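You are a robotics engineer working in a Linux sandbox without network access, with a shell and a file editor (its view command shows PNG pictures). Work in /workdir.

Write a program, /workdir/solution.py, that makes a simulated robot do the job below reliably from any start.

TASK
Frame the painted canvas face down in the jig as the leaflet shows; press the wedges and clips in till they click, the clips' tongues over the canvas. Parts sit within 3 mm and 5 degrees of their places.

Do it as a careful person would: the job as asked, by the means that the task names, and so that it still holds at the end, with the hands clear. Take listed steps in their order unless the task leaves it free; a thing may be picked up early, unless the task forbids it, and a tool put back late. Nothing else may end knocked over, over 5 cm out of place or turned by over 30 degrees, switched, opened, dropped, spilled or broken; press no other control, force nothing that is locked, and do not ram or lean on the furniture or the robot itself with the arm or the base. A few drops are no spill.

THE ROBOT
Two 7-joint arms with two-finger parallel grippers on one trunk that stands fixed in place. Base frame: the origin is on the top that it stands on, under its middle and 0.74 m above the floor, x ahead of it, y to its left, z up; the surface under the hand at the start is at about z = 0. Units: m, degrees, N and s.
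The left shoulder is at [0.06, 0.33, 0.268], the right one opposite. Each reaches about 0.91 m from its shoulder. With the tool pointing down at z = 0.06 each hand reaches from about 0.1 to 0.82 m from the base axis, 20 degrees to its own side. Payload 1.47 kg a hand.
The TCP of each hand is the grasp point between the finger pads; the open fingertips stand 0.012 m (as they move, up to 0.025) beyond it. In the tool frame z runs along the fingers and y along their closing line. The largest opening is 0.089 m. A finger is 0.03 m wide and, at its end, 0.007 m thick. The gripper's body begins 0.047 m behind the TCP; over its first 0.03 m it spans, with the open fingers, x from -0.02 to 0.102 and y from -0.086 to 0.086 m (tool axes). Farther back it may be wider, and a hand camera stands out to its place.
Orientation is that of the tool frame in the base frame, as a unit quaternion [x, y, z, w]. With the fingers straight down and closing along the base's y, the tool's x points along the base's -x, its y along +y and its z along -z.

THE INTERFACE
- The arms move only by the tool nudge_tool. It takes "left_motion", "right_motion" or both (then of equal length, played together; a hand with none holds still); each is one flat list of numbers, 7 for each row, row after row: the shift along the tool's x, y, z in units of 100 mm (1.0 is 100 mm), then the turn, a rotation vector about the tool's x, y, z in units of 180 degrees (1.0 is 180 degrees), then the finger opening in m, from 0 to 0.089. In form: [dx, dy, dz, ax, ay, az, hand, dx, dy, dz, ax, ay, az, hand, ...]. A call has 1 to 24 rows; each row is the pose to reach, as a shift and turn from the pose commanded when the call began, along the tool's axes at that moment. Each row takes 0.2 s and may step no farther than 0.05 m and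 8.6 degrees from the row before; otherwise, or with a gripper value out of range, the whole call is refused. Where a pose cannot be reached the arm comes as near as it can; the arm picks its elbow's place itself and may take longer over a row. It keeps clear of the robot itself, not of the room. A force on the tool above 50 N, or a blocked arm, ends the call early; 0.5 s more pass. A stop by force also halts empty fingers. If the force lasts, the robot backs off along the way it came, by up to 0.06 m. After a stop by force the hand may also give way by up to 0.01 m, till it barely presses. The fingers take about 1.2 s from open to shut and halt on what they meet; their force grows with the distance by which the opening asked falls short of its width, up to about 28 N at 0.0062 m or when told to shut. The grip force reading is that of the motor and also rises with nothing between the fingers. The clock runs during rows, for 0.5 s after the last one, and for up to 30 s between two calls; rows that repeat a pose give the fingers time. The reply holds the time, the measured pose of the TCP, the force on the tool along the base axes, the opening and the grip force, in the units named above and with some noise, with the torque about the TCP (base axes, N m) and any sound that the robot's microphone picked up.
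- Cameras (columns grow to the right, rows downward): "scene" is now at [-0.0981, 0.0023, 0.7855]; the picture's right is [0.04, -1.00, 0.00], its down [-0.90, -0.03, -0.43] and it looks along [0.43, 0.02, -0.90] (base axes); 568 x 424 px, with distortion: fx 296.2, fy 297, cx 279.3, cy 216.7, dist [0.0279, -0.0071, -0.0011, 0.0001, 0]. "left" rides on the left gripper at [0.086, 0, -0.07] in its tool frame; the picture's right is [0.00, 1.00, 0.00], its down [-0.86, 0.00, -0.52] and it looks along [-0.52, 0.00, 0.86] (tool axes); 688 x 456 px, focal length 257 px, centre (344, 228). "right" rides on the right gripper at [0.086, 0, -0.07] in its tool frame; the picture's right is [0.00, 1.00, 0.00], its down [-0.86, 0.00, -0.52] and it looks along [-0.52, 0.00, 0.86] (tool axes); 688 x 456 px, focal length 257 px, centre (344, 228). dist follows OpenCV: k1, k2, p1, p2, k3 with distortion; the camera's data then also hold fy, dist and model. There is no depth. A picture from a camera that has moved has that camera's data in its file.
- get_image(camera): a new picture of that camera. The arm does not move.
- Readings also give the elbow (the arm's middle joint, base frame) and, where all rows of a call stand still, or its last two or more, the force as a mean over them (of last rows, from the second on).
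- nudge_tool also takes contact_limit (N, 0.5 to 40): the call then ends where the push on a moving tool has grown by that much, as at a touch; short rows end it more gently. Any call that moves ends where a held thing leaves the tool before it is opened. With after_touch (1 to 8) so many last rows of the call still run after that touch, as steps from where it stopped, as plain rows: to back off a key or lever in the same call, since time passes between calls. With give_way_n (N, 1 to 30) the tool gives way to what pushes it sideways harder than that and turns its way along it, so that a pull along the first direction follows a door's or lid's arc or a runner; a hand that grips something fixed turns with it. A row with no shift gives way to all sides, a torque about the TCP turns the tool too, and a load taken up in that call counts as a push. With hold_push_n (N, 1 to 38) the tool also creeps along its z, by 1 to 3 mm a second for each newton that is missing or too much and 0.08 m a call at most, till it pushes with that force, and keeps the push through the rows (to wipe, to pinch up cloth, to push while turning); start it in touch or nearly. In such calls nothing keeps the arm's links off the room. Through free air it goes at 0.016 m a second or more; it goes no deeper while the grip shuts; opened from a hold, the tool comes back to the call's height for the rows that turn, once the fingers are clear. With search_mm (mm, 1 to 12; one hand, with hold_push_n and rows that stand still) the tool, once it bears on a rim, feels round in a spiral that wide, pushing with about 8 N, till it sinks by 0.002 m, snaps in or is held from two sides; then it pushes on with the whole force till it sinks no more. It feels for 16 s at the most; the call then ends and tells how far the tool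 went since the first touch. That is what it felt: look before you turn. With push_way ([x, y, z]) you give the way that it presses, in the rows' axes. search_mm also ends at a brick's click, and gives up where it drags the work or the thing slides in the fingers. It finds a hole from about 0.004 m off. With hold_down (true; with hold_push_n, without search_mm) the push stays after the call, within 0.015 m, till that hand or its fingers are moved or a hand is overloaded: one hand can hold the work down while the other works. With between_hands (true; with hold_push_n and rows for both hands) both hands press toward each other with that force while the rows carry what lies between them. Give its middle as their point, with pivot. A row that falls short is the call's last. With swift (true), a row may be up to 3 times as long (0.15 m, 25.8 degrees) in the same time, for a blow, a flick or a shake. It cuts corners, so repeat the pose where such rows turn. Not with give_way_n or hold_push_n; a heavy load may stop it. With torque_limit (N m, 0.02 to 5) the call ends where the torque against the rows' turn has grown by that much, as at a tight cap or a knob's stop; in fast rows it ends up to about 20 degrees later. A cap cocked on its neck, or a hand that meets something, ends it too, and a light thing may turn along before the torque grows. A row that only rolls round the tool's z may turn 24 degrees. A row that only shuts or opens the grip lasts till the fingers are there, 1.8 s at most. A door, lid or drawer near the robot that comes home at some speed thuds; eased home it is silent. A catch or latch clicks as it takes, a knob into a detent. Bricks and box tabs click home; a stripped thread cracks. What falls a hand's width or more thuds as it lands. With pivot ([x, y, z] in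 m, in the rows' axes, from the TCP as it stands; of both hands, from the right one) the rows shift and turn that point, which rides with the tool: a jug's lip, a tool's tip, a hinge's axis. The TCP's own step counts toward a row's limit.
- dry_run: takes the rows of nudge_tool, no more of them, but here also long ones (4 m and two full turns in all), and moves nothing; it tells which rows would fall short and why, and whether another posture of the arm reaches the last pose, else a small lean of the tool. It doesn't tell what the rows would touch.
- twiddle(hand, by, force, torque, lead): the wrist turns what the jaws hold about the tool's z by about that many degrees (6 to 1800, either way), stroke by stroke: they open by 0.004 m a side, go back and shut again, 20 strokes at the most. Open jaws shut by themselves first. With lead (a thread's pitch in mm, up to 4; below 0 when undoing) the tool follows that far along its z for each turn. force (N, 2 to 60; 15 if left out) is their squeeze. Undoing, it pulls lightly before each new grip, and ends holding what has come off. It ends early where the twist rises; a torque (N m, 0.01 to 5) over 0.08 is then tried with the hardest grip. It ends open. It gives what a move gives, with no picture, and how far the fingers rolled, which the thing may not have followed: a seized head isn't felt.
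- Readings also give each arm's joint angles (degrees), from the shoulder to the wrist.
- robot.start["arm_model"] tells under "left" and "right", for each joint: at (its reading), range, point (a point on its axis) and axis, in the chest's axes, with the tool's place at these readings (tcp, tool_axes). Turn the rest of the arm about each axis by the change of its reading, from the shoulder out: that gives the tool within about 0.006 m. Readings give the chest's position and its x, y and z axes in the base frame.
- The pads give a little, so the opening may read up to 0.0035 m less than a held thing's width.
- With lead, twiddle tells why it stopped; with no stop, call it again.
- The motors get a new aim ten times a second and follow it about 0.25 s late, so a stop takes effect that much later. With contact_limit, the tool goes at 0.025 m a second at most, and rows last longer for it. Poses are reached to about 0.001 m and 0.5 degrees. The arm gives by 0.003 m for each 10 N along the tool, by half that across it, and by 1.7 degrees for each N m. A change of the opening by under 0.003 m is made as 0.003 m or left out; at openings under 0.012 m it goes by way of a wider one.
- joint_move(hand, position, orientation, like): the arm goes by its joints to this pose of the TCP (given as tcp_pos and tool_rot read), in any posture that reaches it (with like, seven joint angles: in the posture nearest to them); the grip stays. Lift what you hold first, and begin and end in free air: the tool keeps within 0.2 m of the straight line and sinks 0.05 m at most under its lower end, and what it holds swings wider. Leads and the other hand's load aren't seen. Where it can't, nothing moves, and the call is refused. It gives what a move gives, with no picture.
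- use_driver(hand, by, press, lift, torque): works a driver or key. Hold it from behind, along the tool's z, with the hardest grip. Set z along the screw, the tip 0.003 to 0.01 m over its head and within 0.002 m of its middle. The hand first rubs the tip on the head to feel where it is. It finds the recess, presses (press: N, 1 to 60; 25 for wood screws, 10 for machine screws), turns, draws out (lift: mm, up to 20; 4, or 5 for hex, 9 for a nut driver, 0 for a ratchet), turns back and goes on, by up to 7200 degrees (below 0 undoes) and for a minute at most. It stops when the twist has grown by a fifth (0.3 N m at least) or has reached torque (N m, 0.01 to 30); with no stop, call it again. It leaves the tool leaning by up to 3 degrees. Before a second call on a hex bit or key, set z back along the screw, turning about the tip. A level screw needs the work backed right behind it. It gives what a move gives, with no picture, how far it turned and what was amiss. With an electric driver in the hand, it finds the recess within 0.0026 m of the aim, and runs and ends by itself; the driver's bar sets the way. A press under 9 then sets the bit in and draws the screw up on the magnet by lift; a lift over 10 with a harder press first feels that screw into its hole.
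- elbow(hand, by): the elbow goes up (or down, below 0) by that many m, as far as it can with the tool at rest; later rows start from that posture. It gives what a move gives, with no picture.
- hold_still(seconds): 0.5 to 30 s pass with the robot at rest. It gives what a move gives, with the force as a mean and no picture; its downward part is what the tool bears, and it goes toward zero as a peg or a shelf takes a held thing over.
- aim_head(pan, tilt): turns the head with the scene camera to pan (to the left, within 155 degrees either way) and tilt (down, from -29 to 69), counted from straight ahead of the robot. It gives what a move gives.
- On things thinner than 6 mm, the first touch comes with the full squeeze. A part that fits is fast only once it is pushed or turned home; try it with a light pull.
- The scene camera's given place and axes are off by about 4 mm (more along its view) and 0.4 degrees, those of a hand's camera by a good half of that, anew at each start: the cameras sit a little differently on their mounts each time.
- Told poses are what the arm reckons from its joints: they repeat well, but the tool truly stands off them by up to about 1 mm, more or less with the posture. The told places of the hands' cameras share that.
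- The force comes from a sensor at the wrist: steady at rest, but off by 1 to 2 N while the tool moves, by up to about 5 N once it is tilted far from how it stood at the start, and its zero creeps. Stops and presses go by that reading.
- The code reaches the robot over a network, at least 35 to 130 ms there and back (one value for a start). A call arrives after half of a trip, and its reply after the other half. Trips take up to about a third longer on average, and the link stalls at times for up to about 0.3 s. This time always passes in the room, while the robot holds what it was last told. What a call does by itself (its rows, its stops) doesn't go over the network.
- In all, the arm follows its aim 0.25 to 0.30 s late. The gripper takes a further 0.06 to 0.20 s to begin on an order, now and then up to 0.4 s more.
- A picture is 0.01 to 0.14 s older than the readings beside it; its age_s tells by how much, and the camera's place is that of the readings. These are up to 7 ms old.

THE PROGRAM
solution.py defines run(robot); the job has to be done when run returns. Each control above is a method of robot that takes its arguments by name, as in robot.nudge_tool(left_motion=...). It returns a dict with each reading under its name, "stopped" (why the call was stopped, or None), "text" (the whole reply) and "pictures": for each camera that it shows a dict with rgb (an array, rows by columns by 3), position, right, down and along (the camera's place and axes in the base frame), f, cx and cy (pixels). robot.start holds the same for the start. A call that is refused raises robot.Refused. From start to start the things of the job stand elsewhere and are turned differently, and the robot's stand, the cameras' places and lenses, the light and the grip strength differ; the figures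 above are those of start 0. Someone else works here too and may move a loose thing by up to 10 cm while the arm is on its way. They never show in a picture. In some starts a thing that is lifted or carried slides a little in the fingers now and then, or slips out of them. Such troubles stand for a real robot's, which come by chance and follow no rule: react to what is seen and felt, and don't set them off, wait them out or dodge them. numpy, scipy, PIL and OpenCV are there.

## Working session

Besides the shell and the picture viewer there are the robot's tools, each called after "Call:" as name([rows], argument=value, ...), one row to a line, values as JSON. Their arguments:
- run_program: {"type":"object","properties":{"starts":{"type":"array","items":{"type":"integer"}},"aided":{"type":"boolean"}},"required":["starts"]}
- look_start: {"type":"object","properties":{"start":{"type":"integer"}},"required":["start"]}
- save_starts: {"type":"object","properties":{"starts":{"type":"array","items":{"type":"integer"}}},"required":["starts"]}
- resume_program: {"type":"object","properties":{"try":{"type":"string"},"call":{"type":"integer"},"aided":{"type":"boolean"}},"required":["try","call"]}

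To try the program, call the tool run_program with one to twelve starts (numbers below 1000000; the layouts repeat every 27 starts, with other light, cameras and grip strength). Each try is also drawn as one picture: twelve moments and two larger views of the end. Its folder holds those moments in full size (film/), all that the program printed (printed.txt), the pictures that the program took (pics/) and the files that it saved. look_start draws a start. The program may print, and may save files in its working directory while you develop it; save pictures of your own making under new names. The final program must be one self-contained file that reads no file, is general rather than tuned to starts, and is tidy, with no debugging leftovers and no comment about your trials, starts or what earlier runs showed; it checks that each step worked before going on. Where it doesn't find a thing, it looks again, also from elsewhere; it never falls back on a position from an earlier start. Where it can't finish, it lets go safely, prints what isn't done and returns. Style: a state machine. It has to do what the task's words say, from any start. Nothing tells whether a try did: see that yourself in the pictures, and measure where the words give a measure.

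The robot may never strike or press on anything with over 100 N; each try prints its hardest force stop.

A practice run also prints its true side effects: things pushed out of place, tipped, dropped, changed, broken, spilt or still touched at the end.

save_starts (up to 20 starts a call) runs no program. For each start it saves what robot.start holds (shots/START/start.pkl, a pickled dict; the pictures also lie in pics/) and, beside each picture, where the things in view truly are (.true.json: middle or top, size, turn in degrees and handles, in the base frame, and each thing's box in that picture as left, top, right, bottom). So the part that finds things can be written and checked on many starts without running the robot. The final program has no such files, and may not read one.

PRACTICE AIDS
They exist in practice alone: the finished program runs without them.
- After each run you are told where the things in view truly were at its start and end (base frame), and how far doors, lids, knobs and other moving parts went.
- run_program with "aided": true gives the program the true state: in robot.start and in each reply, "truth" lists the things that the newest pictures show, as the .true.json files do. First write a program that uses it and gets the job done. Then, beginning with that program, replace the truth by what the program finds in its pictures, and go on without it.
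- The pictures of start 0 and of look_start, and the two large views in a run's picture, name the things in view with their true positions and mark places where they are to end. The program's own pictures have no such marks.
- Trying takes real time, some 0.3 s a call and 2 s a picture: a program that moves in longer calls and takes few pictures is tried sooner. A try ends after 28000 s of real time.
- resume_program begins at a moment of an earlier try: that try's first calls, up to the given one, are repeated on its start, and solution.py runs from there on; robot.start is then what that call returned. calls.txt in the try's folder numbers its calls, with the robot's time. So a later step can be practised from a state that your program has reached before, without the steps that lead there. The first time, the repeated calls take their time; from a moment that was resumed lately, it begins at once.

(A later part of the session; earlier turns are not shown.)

```bash
cd /workdir; ls; wc -l src/*.py; cat src/g_job.py
```

```text
dev
pics
runs
shots
solution.py
src
src_v1
src_v2
src_v3
src_v4
src_v5
src_v6
src_v7
start0
   236 src/a_geom.py
   136 src/b_shapes.py
   294 src/c_vision.py
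   163 src/d_arm.py
   583 src/e_scene.py
   364 src/f_plan.py
   509 src/g_job.py
     5 src/h_run.py
    28 src/t_data.py
    91 src/t_log.py
    16 src/t_slip.py
    37 src/t_survey.py
     1 src/t_x.py
    12 src/t_y.py
  2475 total


# ------------------------------------------------------------------ the job

STEPS = ('moulding', 'wedge', 'canvas', 'clip')
SURVEY_HEIGHT = 420.0
TOUCH, CLICK_PUSHES = 3.0, (24.0, 32.0, 38.0)                                # N
SEAT_PUSH = {'moulding': 6.0, 'wedge': 8.0, 'canvas': 3.0, 'clip': 8.0}     # N
# How far above its seat a part is when it stands on the seat's rim, and when it has surely gone in.
ON_RIM = {'moulding': STOP_TOP - PLATE_TOP, 'wedge': SEAT_RIM['wedge'], 'canvas': SEAT_RIM['canvas'], 'clip': PIN_LENGTH}
GONE_IN = {'moulding': 2.0, 'wedge': 6.2, 'canvas': 2.5, 'clip': 4.6}
# Where a part is tried around the place at which its seat was seen, along and across the camera's view.
TRIES = [(0, 0), (0, 0), (1.2, 0), (-1.2, 0), (0, 1.2), (0, -1.2), (2.4, 0), (-2.4, 0),
         (1.4, 1.4), (-1.4, -1.4), (-1.4, 1.4), (1.4, -1.4)]
# The same for a wedge, along and across the mitre: a pocket whose halves are offset leaves little room.
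WEDGE_TRIES = [(0, 0), (0, 0), (0.6, 0), (-0.6, 0), (1.2, 0), (-1.2, 0), (0.3, 1.3), (-0.3, -1.3),
               (0.3, -1.3), (-0.3, 1.3), (1.9, 0), (-1.9, 0)]
MOST_TROUBLES, MOST_SWEEPS, MOST_PLANS = 60, 3, 400


class Job:
    """The state machine: each state is a method that returns the next one."""

    def __init__(self, robot):
        self.arms = [Arm(robot, name) for name in ('right', 'left')]
        self.scene = Scene(self.arms)
        self.planner = Planner(self.scene)
        self.views = []         # the pictures taken before the cameras were calibrated
        self.move = None        # the pick and place under way
        self.origin = None      # the pose and the seat from which its part was taken
        self.held = None        # the pose of the part in the tool frame, while it is held
        self.site = None        # the arm's name and the tool pose that it is working toward
        self.leads = []         # the lost parts whose last places are still to be searched
        self.spots = []         # the places of the bench that are still to be searched
        self.looked = []        # the places that were searched, each with the direction it was seen from
        self.tries = self.clicks = self.pops = self.troubles = self.sweeps = self.plans = 0

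    def run(self, state):
        while state:
            try:
                state = state()
            except Trouble as trouble:
                print('Trouble:', trouble)
                self.troubles += 1
                state = self.recover if self.troubles <= MOST_TROUBLES else self.give_up

    # -------------------------------------------------------------- motions that the states share

    def go(self, arm, joints, pose=None):
        """Take an arm to a posture by a clear path, once the other arm is out of the way."""
        for other in self.arms:
            if other is not arm and np.abs(other.joints - other.home).max() > 0.3:
                self.travel(other, other.home)
        self.travel(arm, joints, pose)

    def travel(self, arm, joints, pose=None):
        loaded = self.held is not None and arm is self.move.arm
        outline = self.planner.outline(arm, (self.move.thing.shape, self.held) if loaded else None)
        route = self.planner.path(arm, joints, outline, [self.move.thing] if loaded else [], loaded)
        poses = list(arm.forward(route)[0])
        for posture, goal in zip(route, poses if pose is None else poses[:-1] + [pose]):
            arm.trail.append(arm.joints)
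            reply = arm.swing(posture, goal)
            self.check_hold()
            if reply['stopped'] or arm.fell_short:
                raise Trouble(f'the {arm.name} arm did not get through: {reply["stopped"] or "it fell short"}')

    def go_above(self, arms, tools, width, without=(), hover=HOVER):
        """Go above the handiest and most upright of some tool poses; gives the arm and that pose."""
        sites = [(self.planner.site(arm, tool, width, without, hover), arm, tool) for arm in arms for tool in tools]
        sites = [(site[0] + np.abs(site[1] - arm.joints).max() + 15 * np.linalg.norm(tool[:2, 2]), site[1], arm, tool)
                 for site, arm, tool in sites if site]
        if not sites:
            raise Trouble('no arm gets there')
        _, joints, arm, tool = min(sites, key=lambda site: site[0])
        self.site = (arm.name, tool)
        arm.grip(width)
        self.go(arm, joints, shift(z=hover) @ tool)
        return arm, tool

    def look_at(self, arms, spot, distances, avoid=()):
        """A picture of a spot by the first of these arms that can take one, or None."""
        for arm in arms * 2:
            viewpoint = self.planner.viewpoint(arm, spot, distances, avoid)
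            if viewpoint:
                with contextlib.suppress(Trouble):
                    self.go(arm, *viewpoint)
                    return arm.look()
                self.planner.banned.append((arm.name, viewpoint[1]))
        return None

    def arms_near(self, spot):
        return sorted(self.arms, key=lambda arm: np.linalg.norm(arm.pose[:3, 3] - spot))

    def check_hold(self):
        if self.held is not None:
            arm, thing, pinch = self.move.arm, self.move.thing, self.move.grip.pinch
            thing.pose = arm.pose @ self.held
            if not -4 - pinch.give < arm.width - pinch.width < 4 or 'left the tool' in (arm.reply['stopped'] or ''):
                self.held = self.site = None
                raise Trouble(f'the {thing.kind} is not in the fingers')

    def lower(self, arm, tool, force=TOUCH, step=1.0):
        """Go to a pose but stop at a touch; gives how far above that pose the tool ends."""
        arm.glide(tool, step=step, contact_limit=force)
        self.check_hold()
        if arm.fell_short:
            raise Trouble(f'the {arm.name} arm fell short')
        return arm.pose[2, 3] - tool[2, 3]

    def rise(self, arm, height):
        arm.glide(shift(z=height) @ arm.aim)
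        self.check_hold()

    # -------------------------------------------------------------- getting to know the bench

    def survey(self):
        """Look over the whole bench from above with each hand, till the jig and the leaflet are found."""
        for arm in self.arms:
            if arm.pose[2, 3] < 330:
                self.rise(arm, 335 - arm.pose[2, 3])
            arm.grip(0)
        for x, arm in itertools.product((330, 230, 420), self.arms):
            for y in (-60, 190, 440):
                camera = shift(x, arm.side * y, SURVEY_HEIGHT) @ turn(Z, -90 * arm.side) @ make_pose(np.c_[Y, X, -Z], 0)
                tool = camera @ inverse(arm.mount)
                for joints in arm.postures(tool)[:1]:
                    with contextlib.suppress(Trouble):
                        self.go(arm, joints, tool)
                        self.views.append(arm.look())
                        self.scene.find_landmarks(self.views[-1])
            if arm is self.arms[-1] and self.scene.one('jig') and self.scene.one('leaflet'):
                return self.calibrate
        return self.give_up

    def calibrate(self):
        """Measure each arm's height on the jig's plate and its camera's place against the jig."""
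        jig, leaflet = self.scene.one('jig'), self.scene.one('leaflet')
        jig.pose, jig.seat = shift(z=-jig.pose[2, 3]) @ jig.pose, FIXED
        for arm in self.arms[::-1]:
            self.touch_plate(arm, jig)
            directions = []
            for distance, offset in ((250, 70 * Y), (180, -60 * X), (230, -70 * Y), (170, 30 * X)):
                view = self.look_at([arm], jig.middle + offset, (distance,), directions)
                if view:
                    self.views.append(view)
                    directions.append(unit(view.eye - jig.middle - offset))
            pose = calibrate(arm, jig.pose, [view for view in self.views if view.arm is arm])
            if arm is self.arms[-1]:
                jig.pose = pose
            arm.revise(pose[:3, 3] - jig.pose[:3, 3])
            arm.slack = 4
        leaflet.pose[2, 3], leaflet.seen_from = 0, np.inf
        self.scene.things = [jig, leaflet]
        for view in self.views:
            view.mask_hand()
            self.scene.observe(view)
        self.views = []
        return self.choose

    def touch_plate(self, arm, jig):
        spot = shift(*jig.middle[:2], PLATE_TOP + tip_reach(0))
        tools = [spot @ turn(Z, heading) @ shift(along, 0, 1) @ DOWNWARD for heading in range(0, 360, 45) for along in (0, 40)]
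        tool = self.go_above([arm], tools, 0, (), 20.0)[1]
        self.lower(arm, shift(z=4) @ tool, step=4.0)
        self.lower(arm, shift(z=-5) @ tool, 2.5)
        height = arm.pose[2, 3] - spot[2, 3]
        if arm.reply['stopped'] and abs(height) < 3:
            arm.revise(height * Z)
        self.rise(arm, 40)

    def search(self):
        """Look at one more spot: first where parts were lost, then all over the bench."""
        lost = self.leads.pop(0) if self.leads else None
        if not lost and not self.spots:
            self.sweeps += 1
            if self.sweeps > MOST_SWEEPS:
                return self.give_up
            self.planner.banned, self.planner.set_aside = [], []
            self.spots = self.scene.sweep(self.step())
        kind, spot = (lost.kind, lost.middle * (1, 1, 0)) if lost else (self.step(), self.spots.pop(0))
        views = []
        for _ in range(3 if lost or self.sweeps > 1 or self.scene.solids().top(spot[None]) > 0 else 1):
            avoid = [direction for place, direction in self.looked[-40:] if np.linalg.norm(place - spot) < 80]
            view = self.look_at(self.arms_near(spot), spot, (230, 300, 180), avoid)
            if view:
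                self.looked.append((spot, unit(view.eye - spot)))
                self.scene.observe(view)
                views.append(view)
            if kind not in self.scene.missing():
                return self.choose
        if len(views) > 1 and kind in STEPS:
            self.scene.find_perched(kind, spot, views, [lost.pose] if lost else [])
        return self.choose

    # -------------------------------------------------------------- one pick and place

    def choose(self):
        """Plan the next move of the first step that is not done."""
        self.move = self.site = None
        self.plans += 1
        if self.plans > MOST_PLANS:
            return self.give_up
        if self.views or not self.scene.one('jig'):
            return self.survey
        self.planner.forget()
        self.leads = [thing for thing in self.scene.lost + self.leads if thing.kind in self.scene.missing()]
        self.scene.lost = []
        if sum(arm.pops for arm in self.arms) > self.pops:
            self.pops = sum(arm.pops for arm in self.arms)
            for thing in self.scene.things:
                thing.home = False
        if self.unpressed():
            return self.press
        if not self.step():
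            return self.inspect
        if not self.leads:
            self.move = self.planner.next_move(self.step())
        return self.approach if self.move else self.search

    def step(self):
        """The kind of part whose turn it is."""
        return next((kind for kind in STEPS if self.undone(kind)), None)

    def undone(self, kind):
        """How many parts of a kind are not yet in their seats, or not yet pressed home."""
        return COUNTS[kind] - sum(thing.framed and (thing.home or kind not in SMALL) for thing in self.scene.of_kind(kind))

    def unpressed(self):
        return next((thing for thing in self.scene.things if thing.kind in SMALL and thing.framed and not thing.home), None)

    def approach(self):
        """Go above the part with open fingers and look at it closely."""
        move = self.move
        arm, thing, planned = move.arm, move.thing, move.thing.pose
        self.site = (arm.name, planned @ move.grip.pose)
        arm.grip(move.grip.width + ELBOW_ROOM)
        self.go(arm, move.pick, shift(z=HOVER) @ planned @ move.grip.pose)
        self.scene.observe(arm.look(), wanted=thing)
        self.planner.forget()
        thing.pose = nearest_likeness(thing.kind, thing.pose, planned)
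        distance, angle = apart(thing.pose, planned)
        if (thing in self.scene.things and distance < 10 and angle < 15
                and self.planner.site(arm, thing.pose @ move.grip.pose, move.grip.width, [thing])):
            return self.gauge if move.gauging else self.grasp
        self.planner.banned.append(self.site)
        return self.choose

    def gauge(self):
        """Feel which end of a wedge is up: fingers a little too narrow for it sink deeper over its bevelled foot."""
        arm, thing, grip = self.move.arm, self.move.thing, self.move.grip
        tool, heights = thing.pose @ grip.pose, []
        arm.glide(shift(z=20) @ tool)
        self.lower(arm, tool, step=3.0)
        arm.grip(0, rest=1)
        width = arm.width
        if abs(width - grip.width) > 2:
            arm.grip(grip.width + ELBOW_ROOM)
            raise Trouble('the wedge is not between the fingers')
        arm.grip(grip.width + ELBOW_ROOM)
        for opening in (0, width - 0.9, width - 0.9):
            arm.glide(shift(z=WEDGE_HEIGHT) @ tool)
            arm.grip(opening, rest=1)
            heights.append(self.lower(arm, tool, 2.0) - tip_reach(opening) - 0.7 * (width - arm.width) * (opening > 0))
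        self.rise(arm, HOVER)
        print('gauge', arm.name, round(width), round(width - arm.width, 1), heights[0] - np.array(heights[1:]))
        thing.tumbled = heights[0] - np.mean(heights[1:]) > 2.45
        if thing.tumbled:
            thing.pose, thing.failures = thing.pose @ OVERTURNED, thing.failures + 1
        return self.choose

    def grasp(self):
        """Come down around the part and shut the fingers, which square it up between them."""
        move = self.move
        arm, thing, tool = move.arm, move.thing, move.thing.pose @ move.grip.pose
        arm.glide(shift(z=HOVER - 15) @ tool)
        if self.lower(arm, tool, step=3.0) > 2.5:
            raise Trouble(f'the fingers met something above the {thing.kind}')
        if arm.reply['stopped']:
            self.rise(arm, 1.0)
        if thing.kind not in SMALL and has_shifted(thing.shape, thing.pose, arm.look()):
            raise Trouble(f'the {thing.kind} has been moved')
        arm.grip(0, rest=5 if move.grip.pinch.give else 1)
        off = untwist(inverse(arm.pose) @ tool) * (1, 0, 1, 0, 1, 0)
        self.held, self.origin = twist(off) @ inverse(move.grip.pose), (thing.pose, thing.seat)
        thing.seat, self.clicks = IN_HAND, arm.clicks
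        if thing.kind == 'wedge' and thing.pose[2, 2] < 0.9:
            thing.tumbled = self.scene.upset = True
        self.check_hold()
        return self.carry

    def carry(self):
        move, self.tries = self.move, 0
        self.site = (move.arm.name, shift(z=move.grip.short) @ move.target @ move.grip.pose)
        self.rise(move.arm, 30)
        self.go(move.arm, move.place, shift(z=HOVER) @ self.site[1])
        return self.sight

    def sight(self):
        """Look at the part in the fingers and at the place where it is to go."""
        move = self.move
        arm, thing = move.arm, move.thing
        view = arm.look()
        before, support = self.held, 1.0
        if thing.kind == 'canvas':
            slid, support = fit_held(thing.shape.squeezed(self.held, arm.width / move.grip.width), np.eye(4), view)
            self.held = slid @ self.held
        elif not move.grip.pinch.rough:
            self.held, support = fit_held(thing.shape, self.held, view)
        print('held', thing.kind, d6(before, self.held), round(support, 2), 'err', arm.error)
        if support < 0.3:
            self.held = before
            if self.origin:
                raise Trouble(f'the {thing.kind} is not held as it should be')
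        thing.pose = view.tool @ self.held
        if move.seat and move.seat[0] != 'block':
            self.scene.locate(view)
            move.target = nearest_likeness(thing.kind, self.scene.seat_pose(move.seat), move.target)
        else:
            self.scene.observe(view)
            if move.seat:
                if not self.scene.one('block'):
                    raise Trouble('the block has gone')
                self.scene.refit(self.scene.one('block'), view, spread_of((3, 3, 0), (0, 0, 2)))
                move.target = make_pose(move.target[:3, :3], self.scene.seat_pose(move.seat)[:3, 3])
        if not move.seat:
            return self.set_down
        return self.feel if thing.kind in SMALL else self.insert

    def feel(self):
        """Touch the rim of the seat with the part, to learn how far it stands out of the fingers."""
        move = self.move
        arm, thing = move.arm, move.thing
        tool = shift(*7 * arm.pose[:2, 1], ON_RIM[thing.kind]) @ move.target @ inverse(self.held)
        arm.glide(shift(z=12) @ tool)
        early = self.lower(arm, shift(z=-6) @ tool, 2.0) - 6
        print('feel', round(early, 1), arm.force)
        if not arm.reply['stopped'] or early > 10:
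            raise Trouble(f'the rim of the seat for the {thing.kind} is not where it was seen')
        ray = unit(thing.middle - (arm.pose @ arm.mount)[:3, 3])
        self.held = inverse(arm.pose) @ shift(*ray[:2] * early / max(-ray[2], 0.5), -early) @ arm.pose @ self.held
        self.rise(arm, 6)
        return self.insert

    def insert(self):
        """Lower the part into its seat; where it stays on the rim, lift it and try close by."""
        move = self.move
        arm, kind = move.arm, move.thing.kind
        tool = move.target @ inverse(self.held)
        tries, axis = (WEDGE_TRIES, move.target[:3, 0]) if kind == 'wedge' else (TRIES, tool[:3, 1])
        along, across = tries[self.tries]
        tool = shift(*along * np.cross(axis, Z) + across * axis) @ tool
        if kind == 'moulding':
            outward = shift(*-4 * move.target[:3, 1])
            arm.swing(arm.joints, shift(z=28) @ outward @ tool)
            self.lower(arm, shift(z=ON_RIM[kind] + 1.4) @ outward @ tool, step=3.0)
            self.lower(arm, shift(z=ON_RIM[kind] + 1.4) @ tool, 10)
        else:
            arm.swing(arm.joints, shift(z=ON_RIM[kind] + 7) @ tool)
        gap = self.lower(arm, shift(z=move.grip.short - 1) @ tool, SEAT_PUSH[kind]) + move.grip.short - 1
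        print('gap', kind, move.seat, self.tries, round(gap, 1), round(move.grip.short, 1), arm.force)
        if gap < GONE_IN[kind]:
            return self.square if kind == 'wedge' else self.release
        self.rise(arm, ON_RIM[kind] + 20 - gap)
        self.tries += 1
        if self.tries == len(TRIES) or gap > ON_RIM[kind] + 4 and self.tries > 1:
            self.scene.snags.append(move.seat)
            raise Trouble(f'the {kind} does not go into its seat')
        return self.sight if self.tries % 4 == 1 else self.insert

    def square(self):
        """Draw the corner into the jig's stops by its wedge, which lines up the pockets of the other corners."""
        move, scene = self.move, self.scene
        for number in (move.seat[1], (move.seat[1] + 1) % 4):
            scene.seated(('moulding', number)).pose = scene.seat_pose(('moulding', number))
        move.target = nearest_likeness('wedge', scene.seat_pose(move.seat), move.target)
        outward = unit((move.target[:3, 3] - scene.one('jig').middle) * (1, 1, 0))
        way = (move.target[:3, 3] + 0.8 * outward - move.thing.pose[:3, 3]) * (1, 1, 0)
        self.lower(move.arm, shift(*way) @ move.arm.aim, 4.0, 0.5)
        print('square', way, move.arm.force, move.arm.reply['stopped'])
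        return self.release

    def set_down(self):
        """Put the part down on the mat."""
        move = self.move
        tool = move.target @ inverse(self.held)
        move.arm.glide(shift(z=25) @ tool)
        self.lower(move.arm, shift(z=-3) @ tool, step=2.0)
        return self.release

    def release(self):
        move = self.move
        arm, thing = move.arm, move.thing
        thing.perched = thing.perched and not self.origin
        thing.pose = move.target if thing.perched else move.outcome
        self.held, thing.seat, thing.seen_from = None, move.seat, np.inf
        if thing.framed:
            self.spots, self.sweeps, thing.failures = [], 0, 0
        thing.clicked = thing.home = thing.framed and arm.clicks > self.clicks
        arm.grip(move.grip.width + ELBOW_ROOM)
        self.rise(arm, HOVER)
        return self.check

    def check(self):
        """See whether the part has stayed where it was put; a wedge is felt when it is pressed."""
        thing = self.move.thing
        if thing.loose:
            self.scene.observe(self.move.arm.look())
            print('put', thing in self.scene.things, d6(self.move.target, thing.pose), round(thing.score, 2))
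        elif thing.kind != 'wedge':
            view = self.move.arm.look()
            self.scene.locate(view)
            if not self.scene.sits(thing, view) and not thing.clicked:
                self.scene.lose(thing)
                raise Trouble(f'the {thing.kind} does not sit in its place')
        return self.choose

    def press(self):
        """Press a wedge or a clip home with the shut fingertips, till it clicks."""
        thing = self.unpressed()
        top = thing.pose @ shift(z=WEDGE_HEIGHT if thing.kind == 'wedge' else CLIP_TOP)
        tools = [top @ shift(z=1) @ turn(Z, heading) @ turn(Y, lean) @ DOWNWARD
                 @ shift(np.sign(lean) * (FINGER_HALF - 0.5), 0, -tip_reach(0))
                 for lean in LEANS for heading in range(0, 360, 30)]
        arm, tool = self.go_above(self.arms, tools, 0, [thing], 15.0)
        clicks = arm.clicks
        gap = self.lower(arm, shift(z=-4) @ tool, 2.0) - 3
        print('touch', round(gap, 1))
        if not arm.reply['stopped']:
            self.scene.lose(thing)
            raise Trouble(f'the {thing.kind} is not in its seat')
        if gap > GONE_IN[thing.kind] + 0.5 or thing.failures > 4:
            thing.pose = shift(z=gap) @ thing.pose
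            self.scene.lose(thing)
            raise Trouble(f'the {thing.kind} does not go home')
        for force in CLICK_PUSHES:
            if arm.clicks == clicks:
                arm.glide(arm.aim, rest=8, hold_push_n=force, push_way=(-arm.aim[2, :3]).tolist())
                print(force, round(arm.pose[2, 3] - tool[2, 3] + 1, 1), arm.force, arm.clicks - clicks)
        thing.clicked |= arm.clicks > clicks
        thing.home = arm.clicks > clicks or arm.pose[2, 3] < tool[2, 3] - 0.5
        self.rise(arm, HOVER + 12)
        if not thing.home:
            thing.failures += 2
            raise Trouble(f'the {thing.kind} did not click')
        return self.choose

    def inspect(self):
        """Look the finished frame over from several sides, till every part has been seen in its place."""
        unseen, directions = [thing for thing in self.scene.things if thing.framed], []
        middle = self.scene.one('jig').middle
        for _ in range(4):
            view = self.look_at(self.arms_near(middle), middle, (220, 260), directions) if unseen else None
            if view:
                directions.append(unit(view.eye - middle))
                self.scene.locate(view)
                unseen = [thing for thing in unseen if not self.scene.sits(thing, view)]
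        for thing in self.scene.things:
            if thing in unseen or thing.framed and thing.kind in SMALL and not thing.clicked:
                print(f'Not sure that {thing.kind} {thing.seat[1] + 1} sits as it should.')
        return self.leave

    # -------------------------------------------------------------- when things go wrong, and the end

    def recover(self):
        """Get the hands clear; a part in the fingers is put back, and one that fell is sought."""
        move = self.move
        if self.site:
            self.planner.banned.append(self.site)
        self.site = None
        if move:
            move.thing.failures += 1
        if self.held is not None and self.origin:
            (move.target, move.seat), move.place, self.origin = self.origin, move.pick, None
            return self.carry
        if move and move.thing.seat == IN_HAND:
            self.move = self.held = None
            self.scene.lose(move.thing)
            self.scene.upset |= move.thing.kind == 'wedge' and move.arm.pose[2, 3] > 50
            self.let_go(move.arm, move.grip.width + ELBOW_ROOM)
        for arm in self.arms:
            if arm.pose[2, 3] < 100:
                self.rise(arm, 110 - arm.pose[2, 3])
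        if move:
            self.scene.observe(move.arm.look())
        return self.choose

    def let_go(self, arm, opening):
        """Set whatever is between the fingers down where it is, and open them."""
        if arm.asked == 0 and arm.width > 2:
            self.lower(arm, shift(z=tip_reach(arm.width) - arm.pose[2, 3]) @ arm.aim, step=3.0)
        arm.grip(max(opening, arm.width + ELBOW_ROOM))

    def give_up(self):
        """Let go safely and tell what is not done."""
        print('Not done:', ', '.join(f'{self.undone(kind)} of {COUNTS[kind]} {kind}' for kind in STEPS if self.undone(kind)))
        self.held = None
        for arm in self.arms:
            with contextlib.suppress(Trouble):
                self.let_go(arm, 0)
                self.rise(arm, max(150 - arm.pose[2, 3], 0))
        return self.leave

    def leave(self):
        """Take both hands away from the work."""
        for arm in self.arms:
            with contextlib.suppress(Trouble):
                self.travel(arm, arm.home)
        return None
```

```bash
cd /workdir; cat src/d_arm.py; cat src/t_log.py; cat dev/ts.sh; cat dev/build.py
```

```text
# ------------------------------------------------------------------ the arms

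SWIVELS = np.radians([0, 30, -30, 60, -60, 90, -90])
LINK_RADII = np.array([85, 65, 65, 75, 62, 60, 58, 56, 54, 54, 48, 48, 48], float)
HAND_BALLS, HAND_RADII = np.array([(0, 0, -110), (32.0, 0, -100), (0, 0, -20)]), np.array([60.0, 90.0, 60.0])
RADII = np.r_[LINK_RADII, HAND_RADII]
# How far the balls of one arm stay from those of the other; the robot itself insists on about this much.
ARM_GAPS = RADII[:, None] + RADII + 10
ARM_GAPS[:-2, :-2] = np.maximum(ARM_GAPS[:-2, :-2], 182)
ARM_GAPS[-3:, 0] = HAND_RADII + 140
OWN_GAPS = RADII[8:, None] + RADII[:2]      # the same between an arm's wrist and hand and its own shoulder
OWN_GAPS[-2, 0] = 205
DOWNWARD = turn(Y, 180)


class Arm:
    """One arm: its kinematics, its latest readings and the calls that move it."""

    def __init__(self, robot, name):
        self.robot, self.name = robot, name
        start = robot.start
        model, chest = start['arm_model'][name], np.array(start['chest position'])
        self.zero, self.limits = np.radians(model['at']), np.radians(model['range'])
        self.pivots, self.axes = 1000 * (model['point'] + chest), unit(np.array(model['axis']))
        self.crosses = np.cross(np.eye(3), self.axes[:, None])
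        self.zero_pose = make_pose(Rotation.from_matrix(np.transpose(model['tool_axes'])).as_matrix(),
                                   1000 * (model['tcp'] + chest))
        self.base, self.sense = self.pivots[0] * (1, 1, 0), np.sign(self.axes[0, 2])
        self.side = np.sign(self.base[1])
        self.error = np.zeros(3)        # how far the told TCP stands off the true one
        self.clicks, self.pops, self.fell_short = 0, 0, False
        self.trail = []                 # the postures it has come through, which lead back out of tight places
        self.note(start)
        self.aim = self.pose            # the pose that was last commanded; rows count from it
        self.asked = min(self.width, WIDEST)
        self.mount = inverse(self.pose) @ camera_pose(start['pictures'][name])
        self.correction, self.slack = np.eye(4), 10
        self.gains = white_balance(start['pictures'][name]['rgb'])
        self.home = self.postures(shift(300, 620 * self.side, 330) @ turn(Z, 180 + 50 * self.side) @ DOWNWARD)[0]

    def note(self, reply):
        self.reply = reply
        self.pose = make_pose(Rotation.from_quat(reply[self.name + '_tool_rot']).as_matrix(),
                              1000 * np.array(reply[self.name + '_tcp_pos']) - self.error)
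        self.joints = np.radians(reply[self.name + '_joint angles'])
        self.width = 1000 * reply[self.name + '_grip_width']
        self.force = np.array(reply[self.name + '_ft_force'])
        return self.listen(reply)

    def listen(self, reply):
        """Count the sounds of parts that go home and of parts that come loose again."""
        heard = reply.get('heard') or ''
        self.clicks += 'snap' in heard or 'click' in heard
        self.pops += 'pop' in heard
        return reply

    def forward(self, joints):
        """The tool poses, joint pivots and joint axes for rows of joint angles in radians."""
        poses = np.tile(np.eye(4), (len(joints), 1, 1))
        rotation, offset = poses[:, :3, :3], poses[:, :3, 3]
        pivots, axes = [], []
        for angle, pivot, axis, cross in zip((joints - self.zero).T, self.pivots, self.axes, self.crosses):
            pivots.append(rotation @ pivot + offset)
            axes.append(rotation @ axis)
            angle = angle[:, None, None]
            rotation[:] = rotation @ (np.eye(3) + np.sin(angle) * cross + (1 - np.cos(angle)) * (cross @ cross))
            offset[:] = pivots[-1] - rotation @ pivot
        return poses @ self.zero_pose, np.stack(pivots, axis=1), np.stack(axes, axis=1)

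    def solve(self, goals, seeds):
        """Joint angles near the seeds, with the third joint kept, and whether each reaches its goal."""
        joints, moving = np.array(seeds, float), [0, 1, 3, 4, 5, 6]
        for _ in range(25):
            poses, pivots, axes = self.forward(joints)
            twists = np.cross(poses[:, :3, :3], goals[..., :3, :3], axis=-2).sum(axis=2) / 2
            error = np.c_[goals[..., :3, 3] - poses[:, :3, 3], 300 * twists]
            if np.abs(error).max() < 0.05:
                break
            rows = np.concatenate([np.cross(axes, poses[:, None, :3, 3] - pivots), 300 * axes], 2)[:, moving]
            step = np.linalg.solve(rows @ rows.transpose(0, 2, 1) + 30 * np.eye(6), rows @ error[..., None])[..., 0]
            joints[:, moving] += step / np.maximum(1, np.abs(step).max(axis=1, keepdims=True) / 0.5)
        facing = (poses[:, :3, :3] * goals[..., :3, :3]).sum(axis=(1, 2)) > 2
        return joints, facing & (np.abs(error).max(axis=1) < 0.5)

    def comfortable(self, joints):
        """Whether postures keep off the joint limits, the stretched elbow and the straight wrist."""
        margin = np.minimum(joints - self.limits[:, 0], self.limits[:, 1] - joints).min(axis=-1)
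        return (margin > math.radians(5)) & (joints[..., 3] > 0.6) & (np.abs(joints[..., 5]) > 0.25)

    def postures(self, goal):
        """The comfortable postures that put the tool at the goal, the upright elbow first."""
        wrist = apply(goal, (0, 0, -250)) - self.base
        upright = align(goal[:3, 2], -Z) @ goal
        bearing, heading = math.atan2(wrist[1], wrist[0]), math.atan2(-upright[0, 1], upright[1, 1])
        seeds = [(self.sense * bearing - 0.8 * swivel, 0, swivel, 2.2, 0, 0.9,
                  self.sense * (bearing - heading) + np.pi) for swivel in SWIVELS]
        joints, reached = self.solve(goal, seeds)
        joints = (joints + np.pi) % (2 * np.pi) - np.pi
        return joints[reached & self.comfortable(joints)]

    def balls(self, joints):
        """The tool poses, and the centres of balls that cover the links and then the hand."""
        poses, pivots, axes = self.forward(joints)
        shoulder, elbow, wrist = pivots[:, 1], pivots[:, 3], pivots[:, 4]
        back = axes[:, 4] * np.sign(((elbow - wrist) * axes[:, 4]).sum(axis=1, keepdims=True))
        centres = ([shoulder + share * (elbow - shoulder) for share in (0, 0.35, 0.7, 1)]
                   + [wrist + length * back for length in (320, 240, 160, 80)]
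                   + [wrist + side * axes[:, 5] for side in (-35, 35)])
        in_tool = np.r_[[(0, 0, -270), (0, 0, -225), (0, 0, -180)], HAND_BALLS]
        return poses, np.concatenate([np.stack(centres, axis=1), apply_many(poses, in_tool)], axis=1)

    def glide(self, *goals, step=20.0, rest=1, **options):
        """Move the tool in straight lines through the goals, in one call."""
        start, marks = inverse(self.aim), [np.zeros(6)]
        for goal in goals:
            first, last = marks[-1], untwist(start @ goal)
            count = max(np.linalg.norm((last - first)[:3]) / step, np.linalg.norm((last - first)[3:]) / 0.13, 1)
            count = min(math.ceil(count), (24 - rest) // len(goals))
            marks += [first + (last - first) * (k + 1) / count for k in range(count)]
        rows = [np.r_[mark[:3] / 100, mark[3:] / np.pi, self.asked / 1000] for mark in marks[1:] + marks[-1:] * rest]
        return self._call(self.robot.nudge_tool, goals[-1], **{self.name + '_motion': np.ravel(rows).tolist()}, **options)

    def swing(self, joints, pose, splits=2):
        """Go by the joints to a posture, which puts the tool at this pose; if refused, in shorter stages."""
        with contextlib.suppress(Trouble):
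            return self._call(self.robot.joint_move, pose, hand=self.name,
                              position=((pose[:3, 3] + self.error) / 1000).tolist(),
                              orientation=Rotation.from_matrix(pose[:3, :3]).as_quat().tolist(),
                              like=np.degrees(joints).tolist())
        if not splits:
            return self.glide(pose, contact_limit=10.0)
        halfway = (self.joints + joints) / 2
        reply = self.swing(halfway, self.forward(halfway[None])[0][0], splits - 1)
        return reply if reply['stopped'] else self.swing(joints, pose, splits - 1)

    def revise(self, error):
        """Take a newly measured offset of the told TCP into account."""
        self.error, self.pose, self.aim = self.error + error, shift(*-error) @ self.pose, shift(*-error) @ self.aim

    def grip(self, opening, rest=0):
        self.asked = float(np.clip(opening, 0, WIDEST))
        return self.glide(self.aim, rest=rest)

    def look(self):
        view = View(self, self.listen(self.robot.get_image(camera=self.name))['pictures'][self.name])
        self.pose = view.tool
        return view

    def _call(self, control, goal, **arguments):
        try:
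            reply = self.note(control(**arguments))
        except self.robot.Refused as refusal:
            raise Trouble(f'the {self.name} arm refused a move: {refusal}') from refusal
        if reply['stopped']:
            way = goal[:3, 3] - self.aim[:3, 3]
            share = np.clip((self.pose[:3, 3] - self.aim[:3, 3]) @ way / max(way @ way, 1e-6), 0, 1)
            goal = self.aim @ twist(share * untwist(inverse(self.aim) @ goal))
        distance, angle = apart(self.pose, goal)
        self.aim = self.pose if distance > 1.5 or angle > 1 else goal
        self.fell_short = not reply['stopped'] and (distance > 3 or angle > 3)
        return reply


import pickle, time, copy, os, functools, traceback
np.set_printoptions(precision=2, suppress=True, linewidth=170)
TRACE, LOOKS = [], []
class Spy:
    def __init__(self, robot):
        self._r, self.n, self.start, self.Refused, self.truth = robot, 0, robot.start, robot.Refused, None
    def __getattr__(self, name):
        if name.startswith('_'): raise AttributeError(name)
        f = getattr(self._r, name)
        def call(**k):
            self.n += 1
            try:
                r = f(**k)
            except self.Refused as e:
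                TRACE.append('%d %s REFUSED %s' % (self.n, name, e)); raise
            self.truth = r.get('truth', self.truth)
            if name != 'get_image':
                h = k.get('hand') or ('left' if 'left_motion' in k else 'right')
                o = {a: b for a, b in k.items() if 'motion' not in a and a not in ('hand', 'position', 'orientation', 'like')}
                extra = {a: b for a, b in r.items() if not a.startswith(('left', 'right', 'chest', 'head', 'stopped')) and a not in ('t', 'text', 'pictures', 'truth', 'stopped')}
                TRACE.append('%d t%.0f %s %s %s p%s F%s w%.1f %s %s' % (self.n, r['t'], name[:5], h[0], ' '.join('%s=%s' % (a[:4], b) for a, b in o.items()), (1000 * np.array(r[h + '_tcp_pos'])).round(1), np.round(r[h + '_ft_force'], 1), 1000 * r[h + '_grip_width'], ('TOUCH' if 'as was asked' in (r['stopped'] or '') else r['stopped'] or ''), extra or ''))
                if os.environ.get('TXT') or 'click' in r['text'] or 'thud' in r['text'] or 'search_mm' in k: TRACE.append('   TXT ' + ' | '.join(l for l in r['text'].split('\n') if not l.startswith(('left_', 'right_', 'chest', 'head', 't:')) and 'truth' not in l)[:500])
            return r
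        return call
def snapshot(job):
    arms = {a.name: {k: copy.deepcopy(v) for k, v in a.__dict__.items() if k not in ('robot', 'reply')} for a in job.arms}
    things = [dict(t.__dict__) for t in job.scene.things]
    m = job.move and dict(job.move.__dict__, thing=job.scene.things.index(job.move.thing) if job.move.thing in job.scene.things else None, arm=job.move.arm.name, grip=dict(job.move.grip.__dict__, pinch=dict(job.move.grip.pinch.__dict__)))
    rest = {k: v for k, v in job.__dict__.items() if k not in ('arms', 'scene', 'planner', 'views', 'move', 'leads') and not callable(v)}
    return copy.deepcopy(dict(arms=arms, things=things, move=m, rest=rest, on_mat=job.scene.on_mat, upset=job.scene.upset, lost=[dict(t.__dict__) for t in job.scene.lost], leads=[dict(t.__dict__) for t in job.leads], banned=job.planner.banned))
def ungrip(g):
    p = Pinch(**g['pinch']) if 'pinch' in g else Pinch(Y, Z, g['width'], [])
    return Grip(g['pose'], p, g['short'], g['cost'])
def restore(job, s):
    s = copy.deepcopy(s)
    for a in job.arms: a.__dict__.update(s['arms'][a.name])
    job.scene.things = []
    for t in s['things']:
        x = Thing(t['kind'], t['pose']); x.__dict__.update({'home': t['clicked'], **t}); job.scene.things.append(x)
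    job.scene.lost = [Thing(**t) for t in s.get('lost', [])]; job.planner.banned = s.get('banned', []); job.leads = [Thing(**t) for t in s.get('leads', [])]
    job.scene.on_mat = s['on_mat']; job.scene.upset = s.get('upset', False); job.__dict__.update(s['rest'])
    m = s['move']
    job.move = m and m['thing'] is not None and Move(**dict(m, thing=job.scene.things[m['thing']], arm=next(a for a in job.arms if a.name == m['arm']), grip=ungrip(m['grip']))) or None
STATES = "gauge survey calibrate choose search approach grasp carry sight feel set_down insert square release press check inspect leave recover put_back give_up nudge clear drag".split()
def d6(a,b): return untwist(inverse(a)@b)*[1,1,1,57.3,57.3,57.3]
def run(robot):
    global print
    spy, states, t0 = Spy(robot), [], time.process_time()
    resume = None
    for each in globals().get('RESUMES', []):
        s = [x for x in pickle.load(open('/workdir/runs/%s/log.pkl' % each[0], 'rb'))['states'] if x[0] == each[1]][0][2]
        if all(np.abs(np.degrees(s['arms'][h]['joints']) - robot.start[h + '_joint angles']).max() < 1.0 for h in ('left', 'right')): resume = each
    if resume:
        old = pickle.load(open('/workdir/runs/%s/log.pkl' % resume[0], 'rb'))
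        now, spy.start = robot.start, old['start']
    job = Job(spy)
    real_print = print
    def print(*a):
        TRACE.append('>> ' + ' '.join(map(str, a)))
    if globals().get('PATCH'): PATCH(job)
    look = Arm.look
    def spied(arm):
        s = snapshot(job); v = look(arm)
        LOOKS.append(dict(n=spy.n, state=states[-1][1], arm=arm.name, told=v.told, opening=v.opening, focal=v.focal, centre=v.centre, snap=s, truth=spy.truth))
        TRACE.append('%d look %s' % (spy.n, arm.name))
        return v
    Arm.look = spied
    def wrap(name, f):
        @functools.wraps(f)
        def state():
            states.append((spy.n, name, snapshot(job))); m = job.move
            TRACE.append('== %s @%d cpu%.0f' % (name, spy.n, time.process_time() - t0) + (' %s %s->%s %s w%.0f cost%.1f' % (m.thing.kind, m.thing.middle.round(), m.seat or m.target[:2, 3].round(), m.arm.name, m.grip.width, m.cost) if name == 'approach' else ''))
            if globals().get('STOP') and STOP(job, name): return None
            return f()
        return state
    for name in STATES:
        if hasattr(job, name): setattr(job, name, wrap(name, getattr(job, name)))
    first = job.survey
    if resume:
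        n, name, s = [x for x in old['states'] if x[0] == resume[1] and (len(resume) < 3 or x[1] == resume[2])][0]
        print('resumed', resume); restore(job, s); spy.n = n; first = getattr(job, name)
        for a in job.arms: a.note(now); a.aim = a.__dict__.get("aim") if "aim" in s["arms"][a.name] else a.pose
    try:
        job.run(first)
    except Exception:
        print(traceback.format_exc())
    states.append((spy.n, 'choose', snapshot(job)))
    open('trace.txt', 'w').write('\n'.join(TRACE) + '\n')
    pickle.dump(dict(looks=LOOKS, states=states, start=spy.start), open('log.pkl', 'wb'))
    real_print('\n'.join(l[3:160] for l in TRACE if l.startswith('>> ') and ('Not done' in l or 'Trouble' in l or 'Traceback' in l or 'done' in l or 'Not sure' in l))[-900:])
    real_print('calls', spy.n, 'looks', len(LOOKS), 'cpu', round(time.process_time() - t0), 'troubles', job.troubles)
#!/bin/bash
# very compact log: approaches, troubles, odd numbers
python3 - "$@" <<'P'
import sys,glob,re
for r in sys.argv[1:]:
  for f in sorted(glob.glob('/workdir/runs/%s/trace.txt'%r)):
    out=[];ns=0
    for l in open(f):
        l=l.strip()
        if l.startswith('== search'): ns+=1;continue
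        m=re.match(r"== approach @(\d+) cpu\d+ (\w+) \[ *(-?\d+)\. +(-?\d+)\..*?\]->(.*) (\w+) w(\d+) cost(.*)",l)
        if m or 'Trouble' in l or 'Not done' in l or 'Error' in l:
            if ns: out.append(' S%d'%ns);ns=0
        if m:
            t=m[5];t=t[2:4]+t[-2] if t[0]=='(' else 'mat'
            out.append(' |%s %s(%s,%s)>%s %s%s c%s'%(m[1],m[2][:2],m[3],m[4],t,m[6][0],m[7] if m[2] in('clip','wedge') else '',m[8]))
        elif l.startswith('>> gap'):
            g=l.split(')')[1].split()
            if int(g[0]): out.append(' t'+g[0])
        elif l.startswith('>> feel'):
            if abs(float(l.split()[2]))>1.8: out.append(' f'+l.split()[2])
        elif l.startswith('>> put False'): out.append(' PUT?')
        elif l.startswith(('>> 32','>> 38')): out.append(' N'+l[3:5])
        elif 'Trouble' in l or 'Not done' in l or 'Error' in l: out.append(' !'+l.replace('>> Trouble: the ','')[:45])
        elif 'heard' in l and 'snap' not in l: out.append(' h:'+l.split('heard')[1][3:25])
    print(f.split('/')[3],''.join(out),'S%d'%ns if ns else '')
P
import sys,glob,os
def source(tail=None):
    s=''.join(open(f).read() for f in sorted(glob.glob('/workdir/src/[a-h]_*.py')))
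    if tail:
        for t in tail.split(','): s+='\n\n'+open('/workdir/src/%s.py'%t).read()
    return s.rstrip()+'\n'
if __name__=='__main__':
    open('/workdir/solution.py','w').write(source(sys.argv[1] if len(sys.argv)>1 else None))
```

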